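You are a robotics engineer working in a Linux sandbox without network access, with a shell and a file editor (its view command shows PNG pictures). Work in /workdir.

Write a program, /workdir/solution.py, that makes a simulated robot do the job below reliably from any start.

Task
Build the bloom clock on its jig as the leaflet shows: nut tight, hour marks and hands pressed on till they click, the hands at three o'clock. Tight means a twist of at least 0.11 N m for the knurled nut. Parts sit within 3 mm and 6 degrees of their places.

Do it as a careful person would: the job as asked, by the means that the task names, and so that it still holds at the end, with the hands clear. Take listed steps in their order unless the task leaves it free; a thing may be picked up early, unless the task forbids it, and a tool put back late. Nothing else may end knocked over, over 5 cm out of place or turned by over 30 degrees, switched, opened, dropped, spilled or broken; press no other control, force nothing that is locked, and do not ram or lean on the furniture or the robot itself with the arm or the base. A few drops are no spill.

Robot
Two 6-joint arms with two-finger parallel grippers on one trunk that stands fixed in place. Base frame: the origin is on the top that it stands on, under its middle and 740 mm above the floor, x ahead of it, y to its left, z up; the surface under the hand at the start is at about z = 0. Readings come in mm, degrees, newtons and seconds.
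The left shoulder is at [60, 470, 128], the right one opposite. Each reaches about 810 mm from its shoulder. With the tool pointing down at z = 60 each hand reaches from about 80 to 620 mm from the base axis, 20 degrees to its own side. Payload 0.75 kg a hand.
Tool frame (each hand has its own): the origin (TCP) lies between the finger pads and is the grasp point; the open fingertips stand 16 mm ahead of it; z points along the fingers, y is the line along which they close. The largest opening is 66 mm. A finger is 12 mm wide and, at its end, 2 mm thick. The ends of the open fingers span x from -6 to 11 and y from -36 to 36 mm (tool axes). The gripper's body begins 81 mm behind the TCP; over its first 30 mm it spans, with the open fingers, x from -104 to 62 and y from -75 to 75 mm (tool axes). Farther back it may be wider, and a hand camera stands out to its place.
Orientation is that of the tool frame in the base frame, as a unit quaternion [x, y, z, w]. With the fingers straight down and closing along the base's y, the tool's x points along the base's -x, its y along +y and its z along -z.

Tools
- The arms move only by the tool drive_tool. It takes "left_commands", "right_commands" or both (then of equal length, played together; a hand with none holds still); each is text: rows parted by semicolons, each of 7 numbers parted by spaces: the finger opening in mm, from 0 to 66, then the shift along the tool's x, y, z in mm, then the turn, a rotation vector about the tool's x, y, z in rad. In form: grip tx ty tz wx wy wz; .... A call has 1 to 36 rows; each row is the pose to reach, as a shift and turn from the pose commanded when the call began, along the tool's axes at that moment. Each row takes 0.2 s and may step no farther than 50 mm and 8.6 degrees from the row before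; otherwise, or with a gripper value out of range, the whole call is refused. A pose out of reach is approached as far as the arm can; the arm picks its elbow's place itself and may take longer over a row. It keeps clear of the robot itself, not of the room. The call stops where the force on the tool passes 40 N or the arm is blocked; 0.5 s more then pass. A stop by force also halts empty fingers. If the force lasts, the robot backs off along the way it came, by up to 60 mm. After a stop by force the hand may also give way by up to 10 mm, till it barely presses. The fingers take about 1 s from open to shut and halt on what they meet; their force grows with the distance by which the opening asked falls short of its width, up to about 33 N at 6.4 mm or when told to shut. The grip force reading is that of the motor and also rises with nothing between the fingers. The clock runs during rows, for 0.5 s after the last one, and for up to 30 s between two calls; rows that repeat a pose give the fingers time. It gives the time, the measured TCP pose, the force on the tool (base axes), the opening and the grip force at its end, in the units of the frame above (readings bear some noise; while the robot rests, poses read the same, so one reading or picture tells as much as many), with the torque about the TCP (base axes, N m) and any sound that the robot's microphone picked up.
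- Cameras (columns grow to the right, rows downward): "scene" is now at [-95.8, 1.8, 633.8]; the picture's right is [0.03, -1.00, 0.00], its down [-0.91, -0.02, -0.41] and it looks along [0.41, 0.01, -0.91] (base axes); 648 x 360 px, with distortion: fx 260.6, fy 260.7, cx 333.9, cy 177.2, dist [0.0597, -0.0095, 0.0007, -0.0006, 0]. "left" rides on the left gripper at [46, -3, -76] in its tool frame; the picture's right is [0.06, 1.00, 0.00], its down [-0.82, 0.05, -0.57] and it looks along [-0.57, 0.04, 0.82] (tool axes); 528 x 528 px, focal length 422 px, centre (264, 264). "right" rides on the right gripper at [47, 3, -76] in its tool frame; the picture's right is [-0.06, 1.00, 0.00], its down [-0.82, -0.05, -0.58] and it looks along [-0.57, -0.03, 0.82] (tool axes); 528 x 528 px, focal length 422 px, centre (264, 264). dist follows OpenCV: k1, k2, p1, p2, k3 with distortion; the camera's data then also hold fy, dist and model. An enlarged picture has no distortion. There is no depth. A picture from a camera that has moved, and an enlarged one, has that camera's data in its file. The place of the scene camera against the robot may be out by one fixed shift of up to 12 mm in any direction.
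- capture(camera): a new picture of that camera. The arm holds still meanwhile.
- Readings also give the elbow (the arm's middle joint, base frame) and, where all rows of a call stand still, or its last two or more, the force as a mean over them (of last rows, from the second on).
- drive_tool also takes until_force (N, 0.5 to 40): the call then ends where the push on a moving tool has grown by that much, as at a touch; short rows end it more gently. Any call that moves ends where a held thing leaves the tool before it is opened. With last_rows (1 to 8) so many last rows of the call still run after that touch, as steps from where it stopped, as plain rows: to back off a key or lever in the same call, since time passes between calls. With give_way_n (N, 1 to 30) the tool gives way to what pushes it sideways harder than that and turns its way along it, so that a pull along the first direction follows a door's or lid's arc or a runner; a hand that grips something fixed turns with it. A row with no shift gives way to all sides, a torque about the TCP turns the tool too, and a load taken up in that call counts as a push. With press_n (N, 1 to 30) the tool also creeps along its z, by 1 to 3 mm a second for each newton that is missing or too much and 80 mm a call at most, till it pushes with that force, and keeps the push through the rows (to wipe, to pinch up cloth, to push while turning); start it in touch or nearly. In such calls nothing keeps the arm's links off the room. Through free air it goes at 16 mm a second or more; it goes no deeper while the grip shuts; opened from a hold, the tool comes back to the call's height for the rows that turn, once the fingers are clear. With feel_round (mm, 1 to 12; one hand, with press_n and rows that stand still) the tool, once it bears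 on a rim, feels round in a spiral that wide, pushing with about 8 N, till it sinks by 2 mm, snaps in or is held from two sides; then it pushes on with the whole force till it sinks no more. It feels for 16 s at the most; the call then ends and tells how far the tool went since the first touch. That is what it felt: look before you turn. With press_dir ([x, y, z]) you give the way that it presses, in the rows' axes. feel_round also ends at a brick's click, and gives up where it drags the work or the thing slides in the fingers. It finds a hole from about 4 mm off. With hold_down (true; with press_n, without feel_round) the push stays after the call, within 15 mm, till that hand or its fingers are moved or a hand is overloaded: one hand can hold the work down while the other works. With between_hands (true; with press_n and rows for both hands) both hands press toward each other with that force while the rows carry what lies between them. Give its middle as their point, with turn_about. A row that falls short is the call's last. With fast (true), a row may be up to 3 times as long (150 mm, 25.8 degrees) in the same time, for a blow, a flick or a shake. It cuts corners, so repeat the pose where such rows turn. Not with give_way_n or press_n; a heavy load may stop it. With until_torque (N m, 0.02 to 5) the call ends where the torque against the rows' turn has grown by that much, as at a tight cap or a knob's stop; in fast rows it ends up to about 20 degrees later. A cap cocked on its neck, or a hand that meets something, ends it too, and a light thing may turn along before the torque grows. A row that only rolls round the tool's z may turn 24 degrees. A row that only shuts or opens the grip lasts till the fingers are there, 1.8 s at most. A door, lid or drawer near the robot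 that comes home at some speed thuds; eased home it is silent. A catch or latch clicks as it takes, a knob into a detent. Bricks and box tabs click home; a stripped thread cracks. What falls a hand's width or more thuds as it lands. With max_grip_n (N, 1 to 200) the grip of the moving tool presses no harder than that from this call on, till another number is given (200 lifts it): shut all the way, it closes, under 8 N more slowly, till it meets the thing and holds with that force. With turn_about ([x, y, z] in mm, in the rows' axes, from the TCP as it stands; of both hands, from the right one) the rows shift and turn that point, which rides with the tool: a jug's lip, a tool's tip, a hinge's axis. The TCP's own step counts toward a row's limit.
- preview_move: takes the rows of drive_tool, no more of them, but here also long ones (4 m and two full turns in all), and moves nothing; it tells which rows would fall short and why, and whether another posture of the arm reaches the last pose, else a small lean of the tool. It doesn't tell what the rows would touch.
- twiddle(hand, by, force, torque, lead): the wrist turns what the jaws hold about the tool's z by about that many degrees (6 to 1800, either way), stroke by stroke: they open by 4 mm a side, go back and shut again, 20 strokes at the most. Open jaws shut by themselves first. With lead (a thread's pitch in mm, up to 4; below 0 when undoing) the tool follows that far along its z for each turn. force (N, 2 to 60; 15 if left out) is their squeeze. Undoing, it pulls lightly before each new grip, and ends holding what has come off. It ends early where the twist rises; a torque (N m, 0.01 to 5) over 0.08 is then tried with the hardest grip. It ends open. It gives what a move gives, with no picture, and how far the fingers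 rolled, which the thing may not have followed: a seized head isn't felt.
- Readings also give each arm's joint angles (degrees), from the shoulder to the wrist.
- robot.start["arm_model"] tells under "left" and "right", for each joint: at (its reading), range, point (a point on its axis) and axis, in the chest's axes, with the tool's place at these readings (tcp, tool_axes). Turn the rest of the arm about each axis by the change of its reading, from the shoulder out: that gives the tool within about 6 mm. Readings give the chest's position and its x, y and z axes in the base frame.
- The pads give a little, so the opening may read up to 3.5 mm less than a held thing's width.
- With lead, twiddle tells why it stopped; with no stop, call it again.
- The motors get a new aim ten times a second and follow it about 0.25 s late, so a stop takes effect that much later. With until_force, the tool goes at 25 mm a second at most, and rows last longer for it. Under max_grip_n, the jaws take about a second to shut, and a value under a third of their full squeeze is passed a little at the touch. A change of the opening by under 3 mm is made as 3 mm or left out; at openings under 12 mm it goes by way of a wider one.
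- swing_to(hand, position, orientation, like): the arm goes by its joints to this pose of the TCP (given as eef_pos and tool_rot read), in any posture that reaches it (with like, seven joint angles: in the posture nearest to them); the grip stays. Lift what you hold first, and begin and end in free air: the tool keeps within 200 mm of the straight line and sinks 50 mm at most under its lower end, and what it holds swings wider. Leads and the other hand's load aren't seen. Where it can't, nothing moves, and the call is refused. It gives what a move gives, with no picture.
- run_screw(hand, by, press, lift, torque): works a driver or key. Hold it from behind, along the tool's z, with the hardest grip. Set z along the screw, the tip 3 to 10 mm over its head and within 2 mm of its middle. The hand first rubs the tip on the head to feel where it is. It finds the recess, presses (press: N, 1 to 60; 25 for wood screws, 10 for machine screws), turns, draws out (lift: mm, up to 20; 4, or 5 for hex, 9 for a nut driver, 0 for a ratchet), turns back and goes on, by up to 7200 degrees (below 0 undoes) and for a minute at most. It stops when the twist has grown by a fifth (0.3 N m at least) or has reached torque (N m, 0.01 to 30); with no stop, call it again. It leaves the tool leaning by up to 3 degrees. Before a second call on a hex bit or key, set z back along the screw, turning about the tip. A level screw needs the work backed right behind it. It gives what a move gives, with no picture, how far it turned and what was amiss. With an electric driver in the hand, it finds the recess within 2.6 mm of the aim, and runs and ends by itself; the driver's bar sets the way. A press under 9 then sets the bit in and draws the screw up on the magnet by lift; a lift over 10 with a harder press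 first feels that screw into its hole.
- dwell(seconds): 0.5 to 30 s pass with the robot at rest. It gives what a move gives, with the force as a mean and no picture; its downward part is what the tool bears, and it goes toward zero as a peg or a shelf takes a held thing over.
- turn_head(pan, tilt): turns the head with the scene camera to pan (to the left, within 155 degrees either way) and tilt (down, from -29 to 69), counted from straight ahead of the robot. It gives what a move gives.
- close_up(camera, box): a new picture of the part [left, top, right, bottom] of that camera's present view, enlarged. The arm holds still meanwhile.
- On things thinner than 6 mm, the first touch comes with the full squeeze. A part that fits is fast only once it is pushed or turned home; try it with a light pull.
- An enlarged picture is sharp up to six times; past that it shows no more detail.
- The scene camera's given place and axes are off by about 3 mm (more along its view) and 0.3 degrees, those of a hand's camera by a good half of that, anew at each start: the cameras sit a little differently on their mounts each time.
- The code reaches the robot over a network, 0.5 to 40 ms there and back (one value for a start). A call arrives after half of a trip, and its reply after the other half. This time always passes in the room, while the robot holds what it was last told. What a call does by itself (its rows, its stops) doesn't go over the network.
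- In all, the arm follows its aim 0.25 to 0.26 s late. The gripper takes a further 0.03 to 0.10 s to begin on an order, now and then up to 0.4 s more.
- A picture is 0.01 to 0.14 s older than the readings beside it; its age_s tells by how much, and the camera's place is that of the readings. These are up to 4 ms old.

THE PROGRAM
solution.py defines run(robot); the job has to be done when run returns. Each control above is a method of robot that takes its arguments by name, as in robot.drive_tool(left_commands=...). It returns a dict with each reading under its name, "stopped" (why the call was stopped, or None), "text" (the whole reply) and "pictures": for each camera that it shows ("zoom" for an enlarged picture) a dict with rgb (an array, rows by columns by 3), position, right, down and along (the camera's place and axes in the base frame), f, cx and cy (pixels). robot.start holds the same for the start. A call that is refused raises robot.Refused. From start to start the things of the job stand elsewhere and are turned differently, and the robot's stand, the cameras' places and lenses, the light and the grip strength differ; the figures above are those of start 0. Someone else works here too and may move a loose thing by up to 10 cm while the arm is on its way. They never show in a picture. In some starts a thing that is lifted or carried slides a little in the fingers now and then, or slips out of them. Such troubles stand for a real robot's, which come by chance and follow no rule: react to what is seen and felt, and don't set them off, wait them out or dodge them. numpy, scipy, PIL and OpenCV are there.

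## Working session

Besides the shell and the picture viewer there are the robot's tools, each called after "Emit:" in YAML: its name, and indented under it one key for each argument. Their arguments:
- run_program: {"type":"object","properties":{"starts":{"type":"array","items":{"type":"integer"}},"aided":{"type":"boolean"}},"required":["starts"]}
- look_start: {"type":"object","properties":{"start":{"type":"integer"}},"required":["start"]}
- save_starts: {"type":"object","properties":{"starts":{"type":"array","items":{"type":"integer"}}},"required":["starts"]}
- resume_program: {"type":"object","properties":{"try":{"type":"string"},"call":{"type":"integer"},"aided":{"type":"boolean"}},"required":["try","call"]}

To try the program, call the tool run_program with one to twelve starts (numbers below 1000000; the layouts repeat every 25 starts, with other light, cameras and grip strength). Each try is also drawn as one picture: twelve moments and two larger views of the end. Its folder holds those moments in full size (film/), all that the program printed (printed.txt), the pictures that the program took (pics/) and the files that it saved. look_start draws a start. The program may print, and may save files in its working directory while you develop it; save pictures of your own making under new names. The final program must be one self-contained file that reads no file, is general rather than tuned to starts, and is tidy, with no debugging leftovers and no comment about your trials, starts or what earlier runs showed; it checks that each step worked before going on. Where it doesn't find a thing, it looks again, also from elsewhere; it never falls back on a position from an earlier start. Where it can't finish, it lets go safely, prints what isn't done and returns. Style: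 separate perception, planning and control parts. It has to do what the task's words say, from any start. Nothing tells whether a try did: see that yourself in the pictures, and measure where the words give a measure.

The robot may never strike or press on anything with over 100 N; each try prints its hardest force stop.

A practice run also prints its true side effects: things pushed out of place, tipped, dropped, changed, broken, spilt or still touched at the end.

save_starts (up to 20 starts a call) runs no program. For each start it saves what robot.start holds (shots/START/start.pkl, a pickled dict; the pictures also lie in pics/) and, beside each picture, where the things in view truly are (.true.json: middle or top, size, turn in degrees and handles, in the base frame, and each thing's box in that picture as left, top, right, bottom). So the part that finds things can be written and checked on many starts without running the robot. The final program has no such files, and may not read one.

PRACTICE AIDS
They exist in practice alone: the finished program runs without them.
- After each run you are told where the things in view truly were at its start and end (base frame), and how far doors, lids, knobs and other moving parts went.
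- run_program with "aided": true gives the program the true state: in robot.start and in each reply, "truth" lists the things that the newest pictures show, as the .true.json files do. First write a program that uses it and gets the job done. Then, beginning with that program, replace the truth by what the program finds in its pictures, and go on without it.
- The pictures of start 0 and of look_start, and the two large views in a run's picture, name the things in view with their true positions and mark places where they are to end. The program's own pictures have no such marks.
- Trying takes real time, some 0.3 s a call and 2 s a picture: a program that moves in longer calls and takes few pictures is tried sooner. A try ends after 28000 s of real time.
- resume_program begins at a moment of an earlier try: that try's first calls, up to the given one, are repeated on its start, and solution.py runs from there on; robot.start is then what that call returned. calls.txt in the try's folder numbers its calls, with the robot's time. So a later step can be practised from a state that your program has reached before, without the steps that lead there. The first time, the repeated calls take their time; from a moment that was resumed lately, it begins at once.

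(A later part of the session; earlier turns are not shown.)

```bash
cd /workdir; grep -E "^ *(18[7-9]|19[0-9]|20[0-3]) " runs/047_start52/trace.txt | cut -c1-220; cat src/f_survey.py
```

```text
187 t=888 pushed off=[-0.32 -0.24  0.04] clicks=1.0
188 t=897 survey n=[5. 0. 0. 0. 1. 1. 0.] board=[ 356.55 -285.43    0.39]
189 t=902 examine small mark [ 157.64 -312.58    0.  ] tilt 0.0 [(0.86, 'sm', 0), (0.68, 'sm', 180), (0.49, 'sm', 41), (0.48, 'sm', 45), ('free', 0.86, 0.69, (9.2))] d=[-0.3   0.07  0.  ] [0. 0. 0.]
190 t=905 hover NONE small mark [ 157.64 -312.58    0.  ] [(0.49, 'sm', 0)] lean=10.23 pitch=10.0
191 t=905 TROUBLE why=the small mark is no longer where it was
192 t=910 survey n=[5. 0. 0. 0. 1. 1. 0.] board=[ 356.57 -285.45    0.42]
193 t=915 examine small mark [ 157.68 -312.4     0.  ] tilt 0.0 [(0.86, 'sm', 0), (0.66, 'sm', 180), (0.54, 'sm', 37), (0.36, 'sm', 44), ('free', 0.86, 0.67, (9.8))] d=[-0.32  0.32  0.  ] [0. 0. 0.]
194 t=918 hover NONE small mark [ 157.68 -312.4     0.  ] [(0.49, 'sm', 0)] lean=10.38 pitch=10.0
195 t=918 TROUBLE why=the small mark is no longer where it was
196 t=924 survey n=[5. 0. 0. 0. 1. 1. 0.] board=[ 356.56 -285.44    0.4 ]
197 t=928 examine small mark [ 157.59 -312.51    0.  ] tilt 0.0 [(0.84, 'sm', 0), (0.68, 'sm', 180), (0.52, 'sm', 42), (0.51, 'sm', 36), ('free', 0.84, 0.69, (9.7))] d=[-0.34  0.13  0.  ] [0. 0. 0.]
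198 t=931 hover small mark [ 157.71 -312.61    0.  ] tilt 0.0 [(0.94, 'sm', 0)] d=[ 0.12 -0.1   0.  ] [0. 0. 0.] lean=10.02 pitch=10.0
199 t=937 settle ok=1.0 secs=3.4 miss=[ 0.16 -0.19  0.26]
200 t=938 gripped opening=11.5 off=[-0.49  0.71  0.3 ]
201 t=940 held small mark [ 155.81 -311.8    27.19] tilt 0.6 [1.0, 1.0, 1.0] d=[-0.26 -0.18 -0.04] [-0.46  0.36  0.  ]
202 t=946 held small mark [269.38 -28.32  79.81] tilt 0.7 [0.98, 0.98, 0.98] d=[-0.14 -0.14 -0.03] [-0.64  0.48  0.  ]
203 t=946 hole hour=7.0 d=[0.19 0.09 0.  ] pitch=9.9


# ======================================================================================
# Perception: finding things roughly, in an overhead picture in which the table's grey is 100
# ======================================================================================

BENCH_MIDDLE, BENCH_REACH = (BENCH_LOW + BENCH_HIGH) / 2, (BENCH_HIGH - BENCH_LOW).max() / 2


def best_match(view, image, height, kernels, per_mm, middle=BENCH_MIDDLE, reach=BENCH_REACH):
    """The level frame at which one of these kernels, listed by their turn, fits an image best, and how well."""
    rim = max(len(kernel) for kernel in kernels.values()) // 2
    flat = view.flatten(image.astype(np.float32), pose([*middle[:2], height]), reach + rim / per_mm, per_mm)
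    matches = {turn: peak(cv2.matchTemplate(flat, kernel, cv2.TM_CCORR)) for turn, kernel in kernels.items()}
    turn = max(matches, key=lambda turn: matches[turn][1])
    return pose([*middle[:2] + matches[turn][0] / per_mm, 0], rot_z(turn)), matches[turn][1]


def patches(view, mask, least, most):
    """The pixels of each patch in a mask whose area on the table lies between these, in square mm."""
    count, labels, stats, _ = cv2.connectedComponentsWithStats(mask.astype(np.uint8))
    for label in range(1, count):
        left, top, width, height, size = stats[label]
        if least < size / view.scale(view.on_plane([left, top], 0)) ** 2 < most:
            yield np.argwhere(labels[top:top + height, left:left + width] == label)[:, ::-1] + [left + 0.5, top + 0.5]


def values_at(image, pixels):
    return image[pixels[:, 1].astype(int), pixels[:, 0].astype(int)]


def tidied(mask, gaps, specks=1):
    """A mask with its narrow gaps filled and its narrow specks taken away; both widths are in pixels."""
    closed = cv2.morphologyEx(mask.astype(np.uint8), cv2.MORPH_CLOSE, cv2.getStructuringElement(cv2.MORPH_ELLIPSE, (gaps, gaps)))
    return cv2.morphologyEx(closed, cv2.MORPH_OPEN, cv2.getStructuringElement(cv2.MORPH_ELLIPSE, (specks, specks)))


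def wood_mask(view):
    return (yellow_share(view) > 0.25) & (view.rgb[..., 1] > 0.6 * view.rgb[..., 0])


def gold_mask(view):
    red, green, _ = np.moveaxis(view.rgb, -1, 0)
    share = yellow_share(view)
    return ((share > 0.61) | (share > 0.3) & (red > 190)) & (green > 0.5 * red)


def find_leaflet(view, jig):
    """The frame in the middle of the leaflet's foot, with x pointing behind it, by its white margin behind the jig."""
    kernels = {turn: box_kernel((5, LEAFLET_HALF_WIDTH), 12, turn, 0.4, front_only=True) for turn in range(-24, 25)}
    frame, score = best_match(view, np.clip(view.rgb.min(2) - 95, 0, 30), 0, kernels, 0.4, apply(jig, [230, 0, 0]), 220)
    return frame @ pose([-10, 0, 0]) if score > 8 else None


def find_jig(view):
    """The jig's frame, by its round base and its two screws."""
    wood = wood_mask(view)
    frame, score = best_match(view, wood, JIG_TOP, {0: ring_kernel(0, JIG_RADIUS, 12, 0.5)}, 0.5)
    matches = [best_match(view, ~wood, screw[2], {0: ring_kernel(0, 4, 4, 2)}, 2, screw, 18) for screw in apply(frame, JIG_SCREWS)]
    left, right = (screw[:3, 3] for screw, _ in matches)
    if min(score, *(strength for _, strength in matches)) < 0.4 or abs(flat_distance(left, right) - 2 * JIG_SCREWS[0, 1]) > 6:
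        return None
    return pose((left + right) / 2, rot_z(heading(left - right) - 90))


def find_board(view, jig):
    """The frame of the board on which some of the parts are laid out."""
    wood = (yellow_share(view) > 0.25).astype(np.float32)
    cv2.fillConvexPoly(wood, view.project(apply(jig, circle(JIG_RADIUS + 3, JIG_TOP))).astype(np.int32), 0)
    kernels = {turn: box_kernel(np.add(BOARD_HALF, 3), 10, turn, 0.3) for turn in range(-42, 43, 3)}
    frame, score = best_match(view, wood, BOARD_TOP / 2, kernels, 0.3)
    if score < 0.55:
        return None
    corners = box_corners((-BOARD_HALF[0], -BOARD_HALF[1], 0), (*BOARD_HALF, BOARD_TOP))
    image = 100 * yellow_share(view).clip(0, 0.42)
    return fit_outline([view], lambda view, frame: [(image, silhouette_edges(view, frame, corners, 6))],
                       frame, (5, 5, 0, 0, 0, 3), (8, 4, 2)).frame


def find_movement(view, bench):
    """Gold with a dark square case round it."""
    dark = (brightness(view) < 62) & (view.rgb.min(2) > 0.65 * view.rgb.max(2))
    gold = tidied(gold_mask(view), 5)
    kernels = {turn: box_kernel((CASE_HALF + 2, CASE_HALF + 2), 10, turn, 0.5) for turn in range(-45, 45, 5)}
    cases = []
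    for pixels in patches(view, gold, 25, 400):
        foot = bench.foot_under(view, pixels.mean(0), 25)
        if view.flatten(dark.astype(np.float32), pose(foot + CASE_TOP * UP), 20, 0.5).mean() > 0.55:
            cases.append((*best_match(view, dark | gold, foot[2] + CASE_TOP / 2, kernels, 0.5, foot, 14), foot[2]))
    return [Part("movement", shifted(frame, height * UP)) for frame, score, height in cases if score > 0.4][:1]


def find_marks(view, bench):
    """Gold patches, the largest first, each taken to stand upright."""
    sized = []
    for pixels in patches(view, tidied(gold_mask(view), 5, 7), 75, 900):
        foot = bench.foot_under(view, pixels.mean(0), 9)
        if bench.on_board(foot, 8):
            foot = view.on_plane(pixels.mean(0), BOARD_TOP - MARK_PIN + 9) - 9 * UP
        slant = flat_distance(foot, view.eye) / view.eye[2]
        sized.append((len(pixels) / view.scale(foot) ** 2 / (195 + 130 * slant), foot))
    return [Part("large mark" if size > 1 else "small mark", pose(foot)) for size, foot in sorted(sized, key=lambda item: -item[0])]


def find_washer(view, bench):
    washers = []
    for pixels in patches(view, (redness(view) > 20) & (yellow_share(view) > 0.62), 250, 900):
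        foot = view.on_plane(pixels.mean(0), WASHER_REST + 1.5) - 1.5 * UP
        if bench.board is None or flat_distance(foot, apply(bench.board, BOARD_POST)) > 12:
            foot = bench.foot_under(view, pixels.mean(0), 1.5)
        washers.append(Part("washer", pose(foot)))
    return washers


def find_hands(view, bench):
    """Teal patches: the hub is where one is thickest, the tip lies farthest from it."""
    mask, hands = (tealness(view) > 22) & (view.rgb[..., 0] < 0.5 * view.rgb[..., 1]), []
    thickness = cv2.distanceTransform(tidied(mask, 13), cv2.DIST_L2, 5)
    for pixels in patches(view, mask, 220, 1100):
        depth = values_at(thickness, pixels)
        hub = bench.foot_under(view, pixels[depth > 0.8 * depth.max()].mean(0), 4)
        reaches = view.on_plane(pixels, hub[2] + 1) - hub
        tip = reaches[np.argmax(np.linalg.norm(reaches, axis=1))]
        kind = min(BLADE_LENGTH, key=lambda kind: abs(BLADE_LENGTH[kind] - 1 - np.linalg.norm(tip)))
        hands.append(Part(kind, pose(hub, rot_z(heading(tip)))))
    return hands


def find_nut(view, bench):
    """Dark bores with an even grey ring round them, the clearest first."""
    per_mm, light = view.scale(np.zeros(3)), brightness(view)
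    grey = (view.rgb.min(2) > 0.75 * view.rgb.max(2)) & (light > 62)
    ring, bore = (np.maximum(ring_kernel(*radii, 1, per_mm), 0) for radii in ((5.5, 9.5), (0, 3.4)))
    shade = cv2.filter2D(light, -1, bore) / (cv2.filter2D(light, -1, ring) + 1)
    likely = (shade < 0.5) & (cv2.filter2D(grey.astype(np.float32), -1, ring) > 0.9)
    spots = sorted(patches(view, likely, 0, 60), key=lambda pixels: values_at(shade, pixels).min())
    return [Part("nut", pose(bench.foot_under(view, pixels.mean(0), 9))) for pixels in spots]


def find_parts(view, bench):
    """All that looks like a loose part of the kit and lies where one can."""
    for part in bench.fitted:
        bodies = map(turned_body, PIECES[part.kind]) if part.kind == "movement" else bodies_of(part.kind)
        for corners in (apply(part.frame, body) for body in bodies):
            if not bench.on_face(corners[0]) or corners[:, 2].max() > bench.face[2, 3] + 1:
                view.paint_over(corners, (100, 100, 100), 4)
    cases = find_movement(view, bench)
    others = [part for find in (find_marks, find_washer, find_hands, find_nut) for part in find(view, bench)
              if not any(flat_distance(part.frame[:3, 3], case.frame[:3, 3]) < 1.2 * CASE_HALF for case in cases)]
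    return [part for part in cases + others if bench.may_lie_at(part.frame[:3, 3])]
```

View /workdir/tmp/a.png

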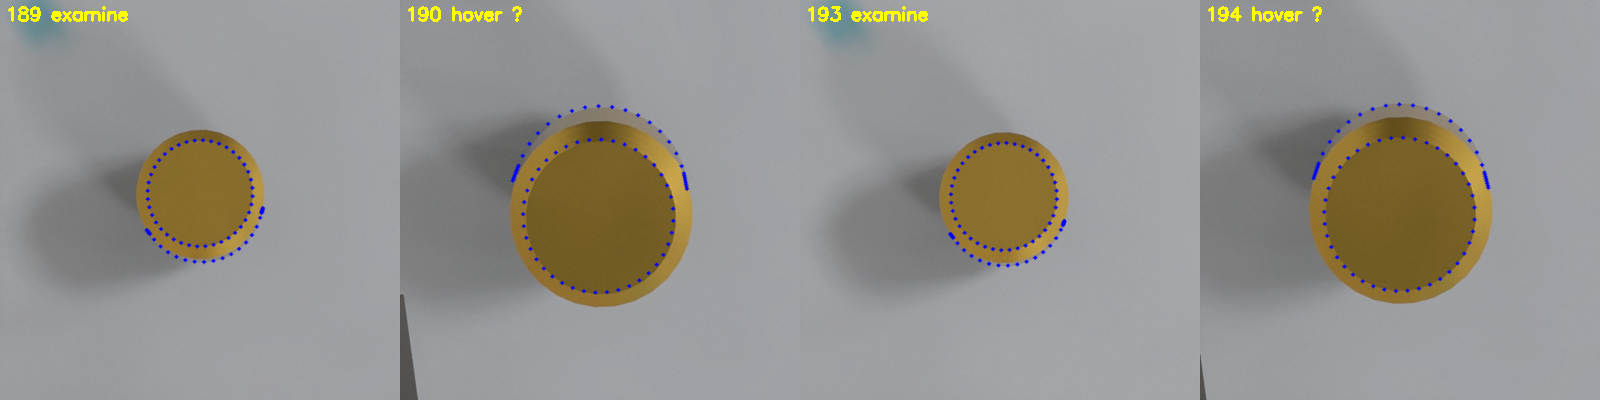

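```bash
cd /workdir; cat src/g_close.py
```

```text
# ======================================================================================
# Perception: measuring things closely, with a hand's camera
# ======================================================================================

def turned_body(piece):
    return np.concatenate([circle(radius, height, 40) for radius, height in piece])


def case_body():
    """The movement's case, with its rounded edges."""
    insets = np.array([(0, 2, 2), (2, 0, 2), (2, 2, 0), (0.6, 0.6, 2), (0.6, 2, 0.6), (2, 0.6, 0.6)])
    return np.concatenate([box_corners(CASE_BOX[0] + inset, CASE_BOX[1] - inset) for inset in insets])


def blade_body(kind):
    length, width = BLADE_LENGTH[kind], BLADE_HALF_WIDTH[kind]
    corners = [(5.5, 2.93), (0.72 * length, width), (length, 0)]
    return np.array([(x, side * y, z) for x, y in corners for side in (-1, 1) for z in (0, 0.9)])


@lru_cache(maxsize=None)
def bodies_of(kind):
    """The corners of each convex body of a part."""
    extra = [case_body()] if kind == "movement" else [blade_body(kind)] if kind in BLADE_LENGTH else []
    return [turned_body(piece) for piece in PIECES[kind]] + extra


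def corners_of(part):
    return apply(part.frame, np.concatenate(bodies_of(part.kind)))


def centre_of(part):
    """The middle of the box round a part."""
    corners = corners_of(part)
    return (corners.min(0) + corners.max(0)) / 2


def tilt_of_sight(view, frame):
    """How far from its axis a part is seen."""
    return angle_between(frame[:3, 2], view.eye - frame[:3, 3])


def mark_outline(kind, view, frame):
    """What is seen at a graze mirrors its surroundings, so the edges of such faces are left out."""
    pin, head = (turned_body(piece) for piece in PIECES[kind])
    end, (_, bevel, top), eye = PIECES[kind][0][0], PIECES[kind][1], apply(inverse(frame), view.eye)

    def facing(edges, rise):
        return (unit(eye - edges[:, 0]) * unit(unit(edges[:, 0] * [1, 1, 0]) + rise * UP)).sum(1)

    stem, rim = (silhouette_edges(view, frame, body, 1.0, [other]) for body, other in ((pin, head), (head, pin)))
    if unit(eye - top[1] * UP)[2] > 0.06:
        upper, lower = circle_edges(*top, 40), circle_edges(*bevel, 32)
        creases = np.r_[upper[np.abs(facing(upper, 1) - 0.25) > 0.25], lower[facing(lower, 0) > 0.2]]
        return [(goldness(view), np.r_[stem, rim[rim[:, 0, 2] < bevel[1] - 0.1]]), (view.rgb, creases)]
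    creases = [(view.rgb, np.r_[circle_edges(*end, 10), silhouette_edges(view, frame, pin, 1.5)])] if eye[2] < 0 else []
    return [(goldness(view), np.r_[stem, rim]), *creases]


def cap_outline(kind, view, frame):
    """The top of a mark that stands in the face; its sides mirror the painting."""
    return [(view.rgb, silhouette_edges(view, frame, turned_body(PIECES[kind][1][1:]), 1.0))]


def washer_outline(kind, view, frame):
    return [(redness(view), silhouette_edges(view, frame, turned_body(PIECES[kind][0]), 1.2))]


def nut_outline(kind, view, frame):
    radius, top = PIECES[kind][0][-1]
    rise = 90 - tilt_of_sight(view, frame)
    bore, height = (BORE[kind], top) if rise > 0 else (NUT_COUNTERSINK, 0)
    end = [circle_edges(bore, height, 32), circle_edges(radius, height, 32)] if abs(rise) > 10 else []
    side = [silhouette_edges(view, frame, turned_body(PIECES[kind][0]), 1.2)] if abs(rise) < 25 or abs(frame[2, 2]) < 0.5 else []
    return [(view.rgb, np.concatenate(end + side))]


def hand_outline(kind, view, frame):
    hub, blade, (radius, top) = turned_body(PIECES[kind][0]), blade_body(kind), PIECES[kind][0][-1]
    rings = np.r_[circle_edges(BORE[kind], top, 16), circle_edges(radius, top, 20)]
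    creases = [(view.rgb, rings)] if tilt_of_sight(view, frame) < 80 else []
    return [(tealness(view), silhouette_edges(view, frame, hub, 1.0, [blade])),
            (tealness(view), silhouette_edges(view, frame, blade, 2.0, [hub])), *creases]


def shaft_outline(lowest, view, frame):
    """The movement's threaded bush, its white sleeve and its pin, from a height upward."""
    images = goldness(view), view.channel(-0.6, 0, 1.3), goldness(view)
    shown = [(image, turned_body([(radius, max(height, lowest)) for radius, height in piece]))
             for image, piece in zip(images, PIECES["movement"]) if piece[-1][1] > lowest + 1]
    return [(image, silhouette_edges(view, frame, body, 0.6, [above for _, above in shown[index + 1:]]))
            for index, (image, body) in enumerate(shown)]


def movement_outline(kind, view, frame):
    """A side of the case that is seen at a graze does not look dark, and is taken to be hidden."""
    shaft, case, eye = [turned_body(piece) for piece in PIECES[kind]], case_body(), apply(inverse(frame), view.eye)
    grazed = (np.abs(eye[:2]) - CASE_HALF < 0.12 * np.linalg.norm(eye)) & (case[:, :2] * eye[:2] > 0) & (np.abs(eye[:2]) > CASE_HALF)
    case[:, :2] -= 0.12 * (CASE_TOP - case[:, 2:]) * grazed * np.sign(eye[:2])
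    return [(darkness(view), silhouette_edges(view, frame, case, 2.0, shaft))] + shaft_outline(0, view, frame)


OUTLINES = {"small mark": mark_outline, "large mark": mark_outline, "washer": washer_outline, "nut": nut_outline,
            "hour hand": hand_outline, "minute hand": hand_outline, "movement": movement_outline}


def outline_of(kind):
    return partial(OUTLINES[kind], kind)


def jig_outline(view, frame):
    base = turned_body([(JIG_RADIUS, 0), (JIG_RADIUS, JIG_TOP - 0.5)])
    tops = [circle_edges(POST_RADIUS - 0.4, POST_TOP, 12) + [place, np.zeros(3)] for place in circle(POST_CIRCLE, 0, 6)]
    bracket = [(NEST_OUTER, NEST_GAP), (NEST_OUTER, NEST_OUTER), (NEST_GAP, NEST_OUTER),
               (NEST_GAP, NEST_INNER), (NEST_INNER, NEST_INNER), (NEST_INNER, NEST_GAP)]
    tops += [polygon_edges(np.c_[bracket, np.full(6, NEST_TOP)] @ rot_z(turn), 3) for turn in range(0, 360, 90)]
    return [(woodness(view), silhouette_edges(view, frame, base, 6)), (view.rgb, np.concatenate(tops))]


def finger_outline(opening, view, frame):
    corners = np.array([[-4.2, 0.6, 8], [-1.6, -0.13, 16], [9.0, -0.13, 16], [10.2, 7.3, 6]]) + [0, opening / 2, 0]
    return [(darkness(view), polygon_edges(chain, 0.8, closed=False)) for chain in (corners[::-1], corners * [1, -1, 1])]


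def resting(kind, middle, floor, turn):
    """A part that rests on a top with this turn, with its middle over a place."""
    frame = pose(middle, turn) @ pose(-GRIPS[kind].middle * UP)
    return Part(kind, shifted(frame, (floor - corners_of(Part(kind, frame))[:, 2].min()) * UP))


def locate_shaft(view, movement, lowest):
    """The movement's frame, shifted level to where its shaft is seen, which is bare from a height upward."""
    outline, middle = partial(shaft_outline, lowest), (lowest + height_of("movement")) / 2
    seen = apply(search_outline(view, outline, movement, 4, 0.4).frame, middle * UP)
    frame = pose(view.on_plane(view.project(seen), movement[2, 3] + middle) - middle * UP, movement[:3, :3])
    frame, share, _ = fit_outline([view], outline, frame, (1, 1, 0, 0, 0, 0), (0.8, 0.5, 0.3))
    trace("shaft", view, Part("movement", frame), part=Part("movement", movement), share=share)
    if share < 0.5:
        raise Trouble("the movement's shaft is not to be seen")
    return frame


def kinds_like(kind):
    return [other for other in PIECES if family(other) == family(kind)]


def ways_to_lie(part):
    """How a part that was found roughly may truly lie on a level top."""
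    kind, frame = part
    if kind in (*MARKS, "nut"):
        turns = [np.eye(3), rot_y(180)] + [rot_z(way) @ rot_y(tilt) for tilt in (44, 90) for way in range(0, 360, 15) if kind in MARKS]
        return [resting(size, middle_of(part), corners_of(part)[:, 2].min(), turn) for size in kinds_like(kind) for turn in turns]
    turns = [0] if kind in ROUND else np.arange(-9, 9.1, 1.5)
    return [Part(size, frame @ pose(rotation=rot_z(turn))) for size in kinds_like(kind) for turn in turns]


def ways_to_fall(part):
    """How a part that was found roughly may lie or lean in any way."""
    if part.kind in BLADE_LENGTH:
        ways = [way for way in range(0, 360, 4) if abs(wrap(way - heading(part.frame[:3, 0]), 180)) < 35]
        turns = [rot_z(way) @ rot_y(dip) @ rot_x(roll) for way in ways for dip in range(-45, 31, 15) for roll in range(0, 360, 45)]
    else:
        tilts = range(0, {"washer": 91, "movement": 31}.get(part.kind, 181), 15)
        axes = [rot_z(way) @ rot_y(tilt) for tilt in tilts
                for way in np.linspace(0, 360, int(24 * np.sin(np.radians(tilt))) + 1, endpoint=False)]
        turns = [axis @ rot_z(spin) for axis in axes for spin in ([0] if part.kind in ROUND else range(0, 90, 6))]
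    parts = [Part(size, pose(rotation=turn)) for size in kinds_like(part.kind) for turn in turns]
    return [Part(other.kind, shifted(other.frame, centre_of(part) - centre_of(other))) for other in parts]


def ways_to_turn(part):
    """How a part may have turned about its axis."""
    spins = [0] if part.kind in ROUND else np.arange(-24, 24.1, 2)
    return [Part(part.kind, part.frame @ pose(rotation=rot_z(spin))) for spin in spins]


def ways_to_slide(part):
    """How a part may have slid down between the fingers."""
    return [Part(part.kind, shifted(part.frame, -depth * UP)) for depth in range(0, 17 if part.kind == "movement" else 7, 2)]


def ways_to_pivot(part, closing):
    """How a part may have turned between fingers that close along a direction."""
    middle = pose(middle_of(part))
    pivots = [middle @ nudge(np.r_[0, 0, 0, angle * closing]) @ inverse(middle) for angle in range(-28, 29, 4)]
    return [Part(kind, pivot @ frame) for pivot in pivots for kind, frame in ways_to_turn(part)]


def fit_part(view, guesses, reach, tilt=0.0, held=False):
    """The kind and the fit of the best of some guesses.

    The part is sought within reach across the line of sight, and its axis within the tilt.
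    Unless it is held, it keeps the height that was guessed.
    """
    found = [(search_outline(view, outline_of(guess.kind), guess.frame, reach), guess) for guess in guesses]
    found.sort(key=lambda item: -evidence(item[0]))
    fits = []
    for (frame, _, _), (kind, guess) in found[:4]:
        if not held:
            frame = pose(view.on_plane(view.project(frame[:3, 3]), guess[2, 3]), frame[:3, :3])
        lean = max(tilt, 5.0 if abs(frame[2, 2]) < 0.9 and len(guesses) > 1 else 0.0)
        spin = 0.0 if kind in ROUND else 3.0
        fits.append((kind, fit_outline([view], outline_of(kind), frame, (2, 2, 2 * held, lean, lean, spin))))
    LOG[:] = [(round(f.share, 2), k[:2], round(angle_between(f.frame[:3, 2], UP))) for k, f in fits]
    return max(fits, key=lambda item: evidence(item[1]))


def measure_part(view, guesses, reach, tilt=0.0, held=False):
    """The best of some guesses, fitted to a picture; None if none of them fits."""
    kind, fit = fit_part(view, guesses, reach, tilt, held)
    return Part(kind, fit.frame) if fit.share > 0.6 else None


def measure_lying(view, part):
    """The kind and the fit of a part that was found roughly, if it lies on a level top, be that higher or lower than was thought."""
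    kind, fit = fit_part(view, ways_to_lie(part), 16 if part.kind == "movement" else 10)
    turns = (0, 0, 0 if kind in ROUND else 3) if abs(fit.frame[2, 2]) > 0.97 else (4, 4, 0)
    free = fit_outline([view], outline_of(kind), fit.frame, (8, 8, 8, *turns))
    LOG.append(("free", round(fit.share, 2), round(free.share, 2), round(free.frame[2, 3] - fit.frame[2, 3], 1)))
    on_other_top = abs(free.frame[2, 3] - fit.frame[2, 3]) > 2.5 and free.frame[2, 3] > -1.5
    return kind, free if kind != "movement" and on_other_top and free.share > max(fit.share, 0.8) else fit


def crossing(eyes, points):
    """Where the lines from some eyes through some points come nearest to each other."""
    across = [np.eye(3) - np.outer(ray, ray) for ray in unit(np.subtract(points, eyes))]
    return np.linalg.solve(sum(across), sum(matrix @ eye for matrix, eye in zip(across, eyes)))


def measure_fallen(views, part):
    """The kind and the fit of a part that lies or leans in any way, from two pictures."""
    def sought(view, guess):
        return search_outline(view, outline_of(guess.kind), guess.frame, 16, 1.1)

    def fitted(kind, found):
        outline, spreads = outline_of(kind), np.array([4, 4, 4, 12, 12, 12 * (kind not in ROUND)])
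        frame = pose(crossing([view.eye for view in views], [fit.frame[:3, 3] for fit in found]), found[0].frame[:3, :3])
        frame = fit_outline(views, outline, frame, spreads, (3, 2, 1.2, 0.8)).frame
        return Fit(frame, *np.mean([fit_outline([view], outline, frame, spreads / 8)[1:] for view in views], 0))

    first = sorted(((sought(views[0], guess), guess) for guess in ways_to_fall(part)), key=lambda item: -item[0].share)
    both = [(guess.kind, [fit, sought(views[1], guess)]) for fit, guess in first[:150]]
    both.sort(key=lambda item: -sum(fit.share for fit in item[1]))
    fits = [(kind, fitted(kind, found)) for kind, found in both[:16]]
    LOG[:] = [(round(f.share, 2), k[:2], round(angle_between(f.frame[:3, 2], UP))) for k, f in fits]
    return max(fits, key=lambda item: item[1].share)


def measure_on_rim(views, part):
    """The kind and the fit of a nut that stands on its rim; before the painting, that can't be told."""
    floor = corners_of(part)[:, 2].min()
    guesses = [resting(part.kind, middle_of(part), floor, rot_z(way) @ rot_y(90)) for way in range(0, 360, 10)]
    fits = [fit_part(view, guesses, 12)[1] for view in views if floor < NEST_FLOOR]
    return part.kind, max(fits, key=lambda fit: fit.share, default=Fit(part.frame, 0.0, 0))


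def measure_loose(views, part):
    """How a part that was found roughly lies; None if that is not plain from one picture, or not made out in two."""
    kind, fit = max((measure_lying(view, part) for view in views), key=lambda item: item[1].share)
    if fit.share < 0.84 and len(views) > 1:
        other_kind, other = (measure_on_rim if part.kind == "nut" else measure_fallen)(views, part)
        if other.share > fit.share + 0.08:
            kind, fit = other_kind, other
    return levelled(Part(kind, fit.frame)) if fit.share > (0.68 if len(views) > 1 else 0.84) else None


def measure_seated(view, part):
    """A part that was pressed in, as it is seen in its seat; None if it is not there."""
    if part.kind in MARKS:
        outline = partial(cap_outline, part.kind)
        frame, share, _ = fit_outline([view], outline, search_outline(view, outline, part.frame, 4).frame, (1, 1, 1, 0, 0, 0))
        top = view.project(apply(frame, circle(3, height_of(part.kind))))
        golden = view.sample(gold_mask(view).astype(np.float32), top[None]).mean()
        LOG[:] = [share, golden]
        seen = Part(part.kind, frame) if share > 0.8 and golden > 0.5 else None
    else:
        seen = measure_part(view, ways_to_turn(part), 5, held=True)
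    near = seen is not None and flat_distance(seen.frame[:3, 3], part.frame[:3, 3]) < 3 and seen.frame[2, 3] > part.frame[2, 3] - 3
    return seen if near else None


def measure_in_fingers(view, part, closing):
    """A held part as it is seen, also if it has slid or turned; None if it is not there."""
    def bettered(fit, guesses):
        other = fit if fit.share > 0.88 else fit_part(view, guesses, 7, 3.0, held=True)[1]
        return other if other.share > fit.share + 0.05 and evidence(other) > evidence(fit) + 3 else fit

    fit = fit_outline([view], outline_of(part.kind), part.frame, (2, 2, 2, 3, 3, 3 * (part.kind not in ROUND)))
    shares = [round(fit.share, 2)]
    fit = bettered(fit, ways_to_slide(part))
    shares.append(round(fit.share, 2))
    fit = bettered(fit, ways_to_pivot(part, closing) + ways_to_pivot(Part(part.kind, fit.frame), closing))
    LOG[:] = shares + [round(fit.share, 2)]
    return Part(part.kind, fit.frame) if fit.share > 0.55 else None
```

```bash
cd /workdir; cat src/d_zedges.py src/b_dims.py; cat exp/dev.py | head -60
```

```text
# ======================================================================================
# Perception: fitting outlines to edges
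# ======================================================================================
# An outline is a function of a view and a frame. It lists pairs of an image and of the edges to be seen in it.
# An edge is a point and a direction in that frame. A one-channel image is brighter on an edge's left.

LEAST_STEP, GRAIN_STEP = 4.0, 8.5
# Where an outline lies best, the share of its edges in sight that are met there, and how many are in sight.
Fit = namedtuple("Fit", "frame share count")


def evidence(fit):
    return (fit.share - 0.45) * fit.count


def polygon_edges(corners, step, closed=True):
    """Edges at even steps along a polygon."""
    corners = np.asarray(corners, float)
    if closed:
        corners = np.r_[corners, corners[:1]]
    sides = np.diff(corners, axis=0)
    lengths = np.linalg.norm(sides, axis=1)
    ends, count = np.cumsum(lengths), max(3, int(lengths.sum() / step))
    places = (np.arange(count) + 0.5) * ends[-1] / count
    side = np.searchsorted(ends, places)
    return np.stack([corners[side + 1] - unit(sides[side]) * (ends[side] - places)[:, None], unit(sides[side])], 1)


def circle_edges(radius, height, count):
    return np.stack([circle(radius, height, count), circle(1.0, 0.0, count) @ rot_z(-90)], 1)


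def silhouette_edges(view, frame, corners, step, behind=()):
    """The edges that bound a convex body in a picture, but for those within the outline of other bodies."""
    pixels = view.project(apply(frame, corners)).astype(np.float32)
    edges = polygon_edges(corners[cv2.convexHull(pixels, clockwise=True, returnPoints=False).ravel()], step)
    for body in behind:
        edges = edges[~view.overlaps(apply(frame, edges[:, 0]), apply(frame, body))]
    return edges


def edges_in_sight(view, frame, edges):
    """Those edges that can be seen, with their pixels and their normals in the picture."""
    points = apply(frame, edges[:, 0])
    pixels = view.project(points)
    along = unit(view.project(points + 0.01 * edges[:, 1] @ frame[:3, :3].T) - pixels)
    shown = view.shows(pixels, 3) & ~view.hidden(points)
    return edges[shown], pixels[shown], (along[:, ::-1] * [-1, 1])[shown]


def step_across(before, after):
    return np.linalg.norm(before - after, axis=2) if before.ndim == 3 else before - after


def search_outline(view, outline, frame, reach, grain=0.6):
    """Shifts a frame across the line of sight to where most of its outline meets a step."""
    scale, steps = view.scale(frame[:3, 3]), np.arange(-int(reach / grain), int(reach / grain) + 1) * grain
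    shifts = np.stack(np.meshgrid(steps, steps, indexing="ij"), -1).reshape(-1, 1, 2) * scale
    heights = []
    for image, edges in outline(view, frame):
        _, pixels, normals = edges_in_sight(view, frame, edges)
        if len(pixels):
            heights.append(step_across(*(view.sample(image, pixels + shifts + side * grain * scale * normals) for side in (-1, 1))))
    if not heights:
        return Fit(frame, 0.0, 0)
    heights = np.concatenate(heights, 1)
    place, share = peak(np.tanh(heights / 16).mean(1).reshape(len(steps), -1))
    pixel = view.project(frame[:3, 3]) + place * grain * scale
    return Fit(pose(view.eye + view.ray(pixel) * np.linalg.norm(frame[:3, 3] - view.eye), frame[:3, :3]), share, heights.shape[1])


def sharpest_steps(view, image, pixels, normals, span):
    """Looks across edges, this many pixels either way, for the sharpest step: gives its pixel and its height."""
    steps = np.arange(-14, 15) * span / 12
    lines = pixels[:, None] + steps[:, None] * normals[:, None]
    along = (normals[:, ::-1] * [1, -1])[:, None]
    profiles = np.mean([view.sample(image, lines + aside * along) for aside in (-2, -1, 0, 1, 2)], 0)
    falls = step_across(profiles[:, :-3] + profiles[:, 1:-2], profiles[:, 2:-1] + profiles[:, 3:])
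    middles = (steps[:-3] + steps[3:]) / 2
    best = 1 + np.argmax((falls * (1 - 0.4 * (middles / span) ** 2))[:, 1:-1], axis=1)
    before, at, after = (falls[np.arange(len(best)), best + side] for side in (-1, 0, 1))
    fine = np.clip(0.5 * (before - after) / np.minimum(before - 2 * at + after, -1e-9), -1, 1)
    return pixels + (middles[best] + fine * span / 12)[:, None] * normals, at


def fit_outline(views, outline, frame, spreads, reaches=(1.2, 0.6, 0.3)):
    """Moves a thing's frame till its outline lies on the edges in the pictures.

    The spreads tell how far it may shift along each axis of the base frame, and turn about each of its own.
    """
    free, spreads = np.flatnonzero(spreads), np.asarray(spreads, float)
    expected, change = frame, np.zeros(6)

    def changed(values):
        change[free] = values
        return pose(expected[:3, 3] + change[:3], expected[:3, :3] @ nudge(change)[:3, :3])

    for reach in reaches:
        seen, steps = [], []
        for view in views:
            scale = view.scale(frame[:3, 3])
            for image, edges in outline(view, frame):
                edges, pixels, normals = edges_in_sight(view, frame, edges)
                if len(edges):
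                    found, heights = sharpest_steps(view, image, pixels, normals, max(reach * scale, 3.0))
                    clear = heights > LEAST_STEP
                    seen.append((view, edges[clear, 0], found[clear], normals[clear] / max(reach * scale / 5, 0.5)))
                    steps.extend(heights)
        if sum(len(points) for _, points, _, _ in seen) < 10:
            return Fit(frame, 0.0, 0)

        def misses(values):
            moved = changed(values)
            across = np.concatenate([((view.project(apply(moved, points)) - found) * weights).sum(1)
                                     for view, points, found, weights in seen])
            return np.r_[np.sign(across) * np.sqrt(np.log1p(across ** 2)), 1.5 * values / spreads[free]]

        fit = least_squares(misses, change[free], method="lm", max_nfev=12 * (len(free) + 1))
        frame = changed(fit.x)
    met = (np.abs(fit.fun[:-len(free)]) < 1.6).sum() * (np.median(steps) > GRAIN_STEP)
    return Fit(frame, float(met / len(steps)), len(steps))
# ======================================================================================
# Dimensions of the robot and of the kit
# ======================================================================================

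SHOULDER = {"left": np.array([60.0, 470.0, 128.0]), "right": np.array([60.0, -470.0, 128.0])}
JOINT_SENSE = {"left": np.array([-1, 1, 1, -1, 1, -1]), "right": np.ones(6)}
UPPER_ARM = np.array([59.55, 0.0, 300.0])
FOREARM = 300.0
WRIST_TO_TCP = 200.0
# The ranges in which the joints are used; the elbow and the wrist always stay bent.
JOINT_LOW = np.array([-120, -90, 38, -110, 20, -172])
JOINT_HIGH = np.array([150, 66, 168, 110, 120, 172])
# The back of the right elbow has to stay on this side of the wall.
ELBOW_LEAST_Y = -542.0
WIDE_OPEN = 66.0
CAMERA_PLACE = {"left": np.array([46.44, -2.77, -76.1]), "right": np.array([46.44, 2.77, -76.1])}
FINGERTIP_Z = 16.0
FINGERTIPS, FINGER_CORNER = np.array([3.45, 0.0, FINGERTIP_Z]), np.array([-1.4, 0.0, FINGERTIP_Z])
# Sections of a finger: height over its end, least and most x, inner and outer y beyond half the opening.
FINGER = np.array([[0, -1.6, 8.5, -0.2, 1.2], [70, -28, 27, 7, 30], [92, -20, 20, 7, 30]])
# The rest of a hand as boxes in its tool frame: rail, camera, bracket, wrist.
HAND_BOXES = [((-42, -78, -105), (30, 78, -74)), ((20, -14, -102), (62, 14, -74)),
              ((-106, -31, -148), (-30, 31, -92)), ((-45, -33, -235), (35, 33, -100))]
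LINK_RADIUS = 40.0

# The part of the table on which the kit may lie.
BENCH_LOW, BENCH_HIGH = np.array([-10.0, -660.0]), np.array([680.0, 350.0])
LEAFLET_HALF_WIDTH, LEAFLET_HEIGHT, LEAFLET_LEAN = 215.0, 270.0, 33.0
BOARD_HALF, BOARD_TOP = (57.0, 92.5), 12.0
BOARD_POST = np.array([0.0, -74.5, 0.0])

# The jig's frame lies on the table under its middle, with x toward twelve o'clock.
JIG_RADIUS, JIG_TOP = 95.0, 12.0
JIG_SCREWS = np.array([[0, 62.1, 13.0], [0, -62.1, 13.0]])
POST_CIRCLE, POST_RADIUS, POST_TOP = 84.0, 5.0, 58.8
# The jig is screwed to the bench. In its frame: the wall, and the next work place with the corner of its leaflet.
WALL_Y, NEIGHBOUR_Y, NEIGHBOUR_LEAFLET = -541.0, 400.0, np.array([165.0, 455.0, 0.0])
NEST_OUTER, NEST_INNER, NEST_GAP, NEST_FLOOR, NEST_TOP = 33.9, 28.75, 14.2, 40.0, 48.5

FACE_RADIUS = 90.0
FACE_THICKNESS = 6.0
FACE_REST_RADIUS, FACE_REST_TOP = 48.0, 45.0
# The face's frame lies in its painted side, with x toward twelve o'clock.
HOUR_HOLES = np.array([[74 * np.cos(hour * np.pi / 6), -74 * np.sin(hour * np.pi / 6), 0] for hour in range(12)])
RING_RADII = {"large mark": (4.4, 6.0), "small mark": (2.9, 4.5)}
HOUR_SIZE = ["small mark" if hour % 3 else "large mark" for hour in range(12)]

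# How pink the painting is near the rim, every half hour from twelve on, as on the leaflet.
PINKNESS = np.array([0, 0, 1, 1, 1, 1, 1, 8, 3, 3, 7, 9, 7, 0, 1, 0, 2, 4, 6, 3, 0, 1, 0, 0])

# A part's frame lies in the middle of its foot, with z up its axis; a clock hand points along x.
Part = namedtuple("Part", "kind frame")
# The round pieces of each part, as (radius, height) of their edges from the foot up.
PIECES = {
    "small mark": [[(1.7, 0), (2.7, 1), (2.7, 5)], [(6.5, 5), (6.5, 12.8), (5.3, 14)]],
    "large mark": [[(3.2, 0), (4.2, 1), (4.2, 5)], [(9.5, 5), (9.5, 12.8), (8.3, 14)]],
    "washer": [[(12.7, 0), (13, 0.3), (13, 2.7), (12.7, 3)]],
    "nut": [[(10.5, 0), (11, 0.5), (11, 8.5), (10.5, 9)]],
    "hour hand": [[(6.97, 0), (6.97, 7.55), (6.53, 8)]],
    "minute hand": [[(6.97, 0), (6.97, 7.55), (6.53, 8)]],
    "movement": [[(4, 16), (4, 32.7), (3, 34.7)], [(2.5, 34.7), (2.5, 42.6), (1.9, 43.3)], [(1.5, 43.3), (1.5, 49.3), (0.9, 50)]],
}
BORE = {"washer": 4.45, "nut": 4.33, "hour hand": 2.69, "minute hand": 1.67}
NUT_COUNTERSINK = 5.39  # on its underside
BLADE_LENGTH = {"hour hand": 47.0, "minute hand": 66.0}
BLADE_HALF_WIDTH = {"hour hand": 5.45, "minute hand": 4.0}
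MARKS = ("small mark", "large mark")
ROUND = (*MARKS, "washer", "nut")
PRESSED = (*MARKS, *BLADE_LENGTH)
# Where a part is gripped: its width there, the height of that piece's middle, how far down the fingertips
# may reach, and the squeeze.
Grip = namedtuple("Grip", "width middle lowest squeeze")
GRIPS = {"small mark": Grip(13, 9.5, 6.8, 200), "large mark": Grip(19, 9.5, 6.8, 200), "washer": Grip(26, 1.5, 0.7, 6),
         "nut": Grip(22, 4.5, 2.2, 200), "hour hand": Grip(14, 4, 2.6, 200), "minute hand": Grip(14, 4, 2.6, 200),
         "movement": Grip(8, 25, 20, 200)}
CASE_HALF, CASE_TOP = 28.0, 16.0
CASE_BOX = np.array([(-CASE_HALF, -CASE_HALF, 0), (CASE_HALF, CASE_HALF, CASE_TOP)])
MARK_PIN = 5.0
# The heights over its seat at which a part meets something that it has to slip into or onto, and how true it must be there.
GATES = {"small mark": [(5.0, 0.35)], "large mark": [(5.0, 0.35)], "movement": [(8.5, 0.35)], "washer": [(34.0, 1.0), (18.7, 0.4)],
         "nut": [(25.0, 1.0), (9.7, 0.4)], "hour hand": [(15.0, 0.6), (8.3, 0.3)], "minute hand": [(7.0, 0.3)]}
# How high over its seat a part comes to rest before it is pressed or screwed on.
LOOSE_HEIGHT = {"small mark": 1.0, "large mark": 1.0, "movement": 0.0, "washer": 0.0, "nut": 6.1, "hour hand": 1.0, "minute hand": 1.0}
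# The heights of the seats over the movement's foot.
SEAT_HEIGHT = {"washer": 16.0, "nut": 25.0, "hour hand": 35.0, "minute hand": 43.3}
FACE_HEIGHT = NEST_FLOOR + 25.0
NUT_TWIST, THREAD_PITCH = 0.22, 1.0
WASHER_REST = 21.0
import glob,json,pickle,os,sys,time
for _f in sorted(glob.glob('/workdir/src/*.py')): exec(compile(open(_f).read(),_f,'exec'))
np.set_printoptions(precision=2, suppress=True, linewidth=200)
LOG=[]
def trace(*a,**k): pass
def loadpic(f):
    c=json.load(open(f[:-4]+'.json')); c={k:(np.array(v) if isinstance(v,list) else v) for k,v in c.items()}
    c['rgb']=cv2.imread(f)[:,:,::-1].copy(); return c
def gam(i,g=1.5): return (255*(np.clip(i,0,255)/255.)**(1/g)).astype(np.uint8)
def sheet(ims,cols,out='/workdir/tmp/a.png'):
    H=max(i.shape[0] for i in ims); W=max(i.shape[1] for i in ims); n=(len(ims)+cols-1)//cols
    S=np.zeros((n*H,cols*W,3),np.uint8)
    for k,i in enumerate(ims): S[k//cols*H:k//cols*H+i.shape[0],k%cols*W:k%cols*W+i.shape[1]]=i if i.ndim==3 else i[...,None]
    cv2.imwrite(out,S[:,:,::-1])
def dots(im,px,col=(0,255,0),r=1):
    for p in np.reshape(px,(-1,2)):
        if np.all(np.abs(p)<5000): cv2.circle(im,tuple(int(v) for v in np.round((p-.5)*16)),int(r*16),col,-1,cv2.LINE_AA,4)
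def lastrun(start): return sorted(glob.glob(f'/workdir/runs/*_start{start}'))[-1]
def asview(d):
    v=View.__new__(View); v.covers=[]; v.__dict__.update(d); v.channels={}; v.rgb=v.rgb.astype(np.float32); v.covers=[c if c.shape[1]==4 else ConvexHull(c).equations for c in v.covers]; return v
def fit_dims(views,model,x0,reaches,prior=None,show=None):
    """model(x,k,view)->list of (image, frame, edges); edges must keep their count"""
    x=np.array(x0,float)
    for reach in reaches:
        obs=[]
        for k,v in enumerate(views):
            for j,(im,fr,e) in enumerate(model(x,k,v)):
                f,n,h=measure_edges(v,im,fr,e,reach); obs.append((k,j,f,n/v.scale(apply(fr,e[0,0])),h>8))
        def res(x):
            M={k:model(x,k,v) for k,v in enumerate(views)}
            r=np.concatenate([((views[k].project(apply(M[k][j][1],M[k][j][2][:,0]))-f)*n).sum(1)[ok] for k,j,f,n,ok in obs])/(reach/8)
            return np.r_[r,(x-x0)/(prior if prior is not None else 100)]
        r=least_squares(res,x,loss='cauchy',max_nfev=15); x=r.x
    if show is not None:
        ims=[]
        for k,v in enumerate(views):
            im=gam(v.rgb,1.3).copy()
            for _,fr,e in model(x,k,v): dots(im,v.project(apply(fr,e[:,0])),(0,0,255),1)
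            ims.append(im)
        show.extend(ims)
    return x,np.median(np.abs(r.fun))*reach/8
def seg(a,b,n=10):
    a,b=np.array(a,float),np.array(b,float); t=(np.arange(n)+1.)/(n+1)
    return np.stack([a+t[:,None]*(b-a),np.tile(unit(b-a),(n,1))],1)
def drawn(v,part,outline=None,g=1.3):
    im=gam(v.rgb,g).copy()
    if part is not None:
        fr=part.frame if outline is None else part
        for _,e in (outline or outline_of(part.kind))(v,fr):
            if len(e): dots(im,edges_in_sight(v,fr,e)[1],(0,0,255),2)
    return im
def measure_edges(v,im,fr,e,reach):
    pts=apply(fr,e[:,0]); px=v.project(pts); al=unit(v.project(pts+.01*e[:,1]@fr[:3,:3].T)-px); n=al[:,::-1]*[-1,1]
    f,h=sharpest_steps(v,im,px,n,max(reach*v.scale(pts.mean(0)),3)); return f,n,np.where(v.shows(px,3)&~v.hidden(pts),h,-1)
def _fancy(x,memo):
    if isinstance(x,tuple) and x and isinstance(x[0],str) and x[0][:1]=='@':
        if x[2] not in memo: memo[x[2]]=globals()[x[0][1:]](*[_fancy(v,memo) for v in x[1]])
        return memo[x[2]]
    if isinstance(x,list): return [_fancy(v,memo) for v in x]
    if isinstance(x,dict): return {k:_fancy(v,memo) for k,v in x.items()}
```

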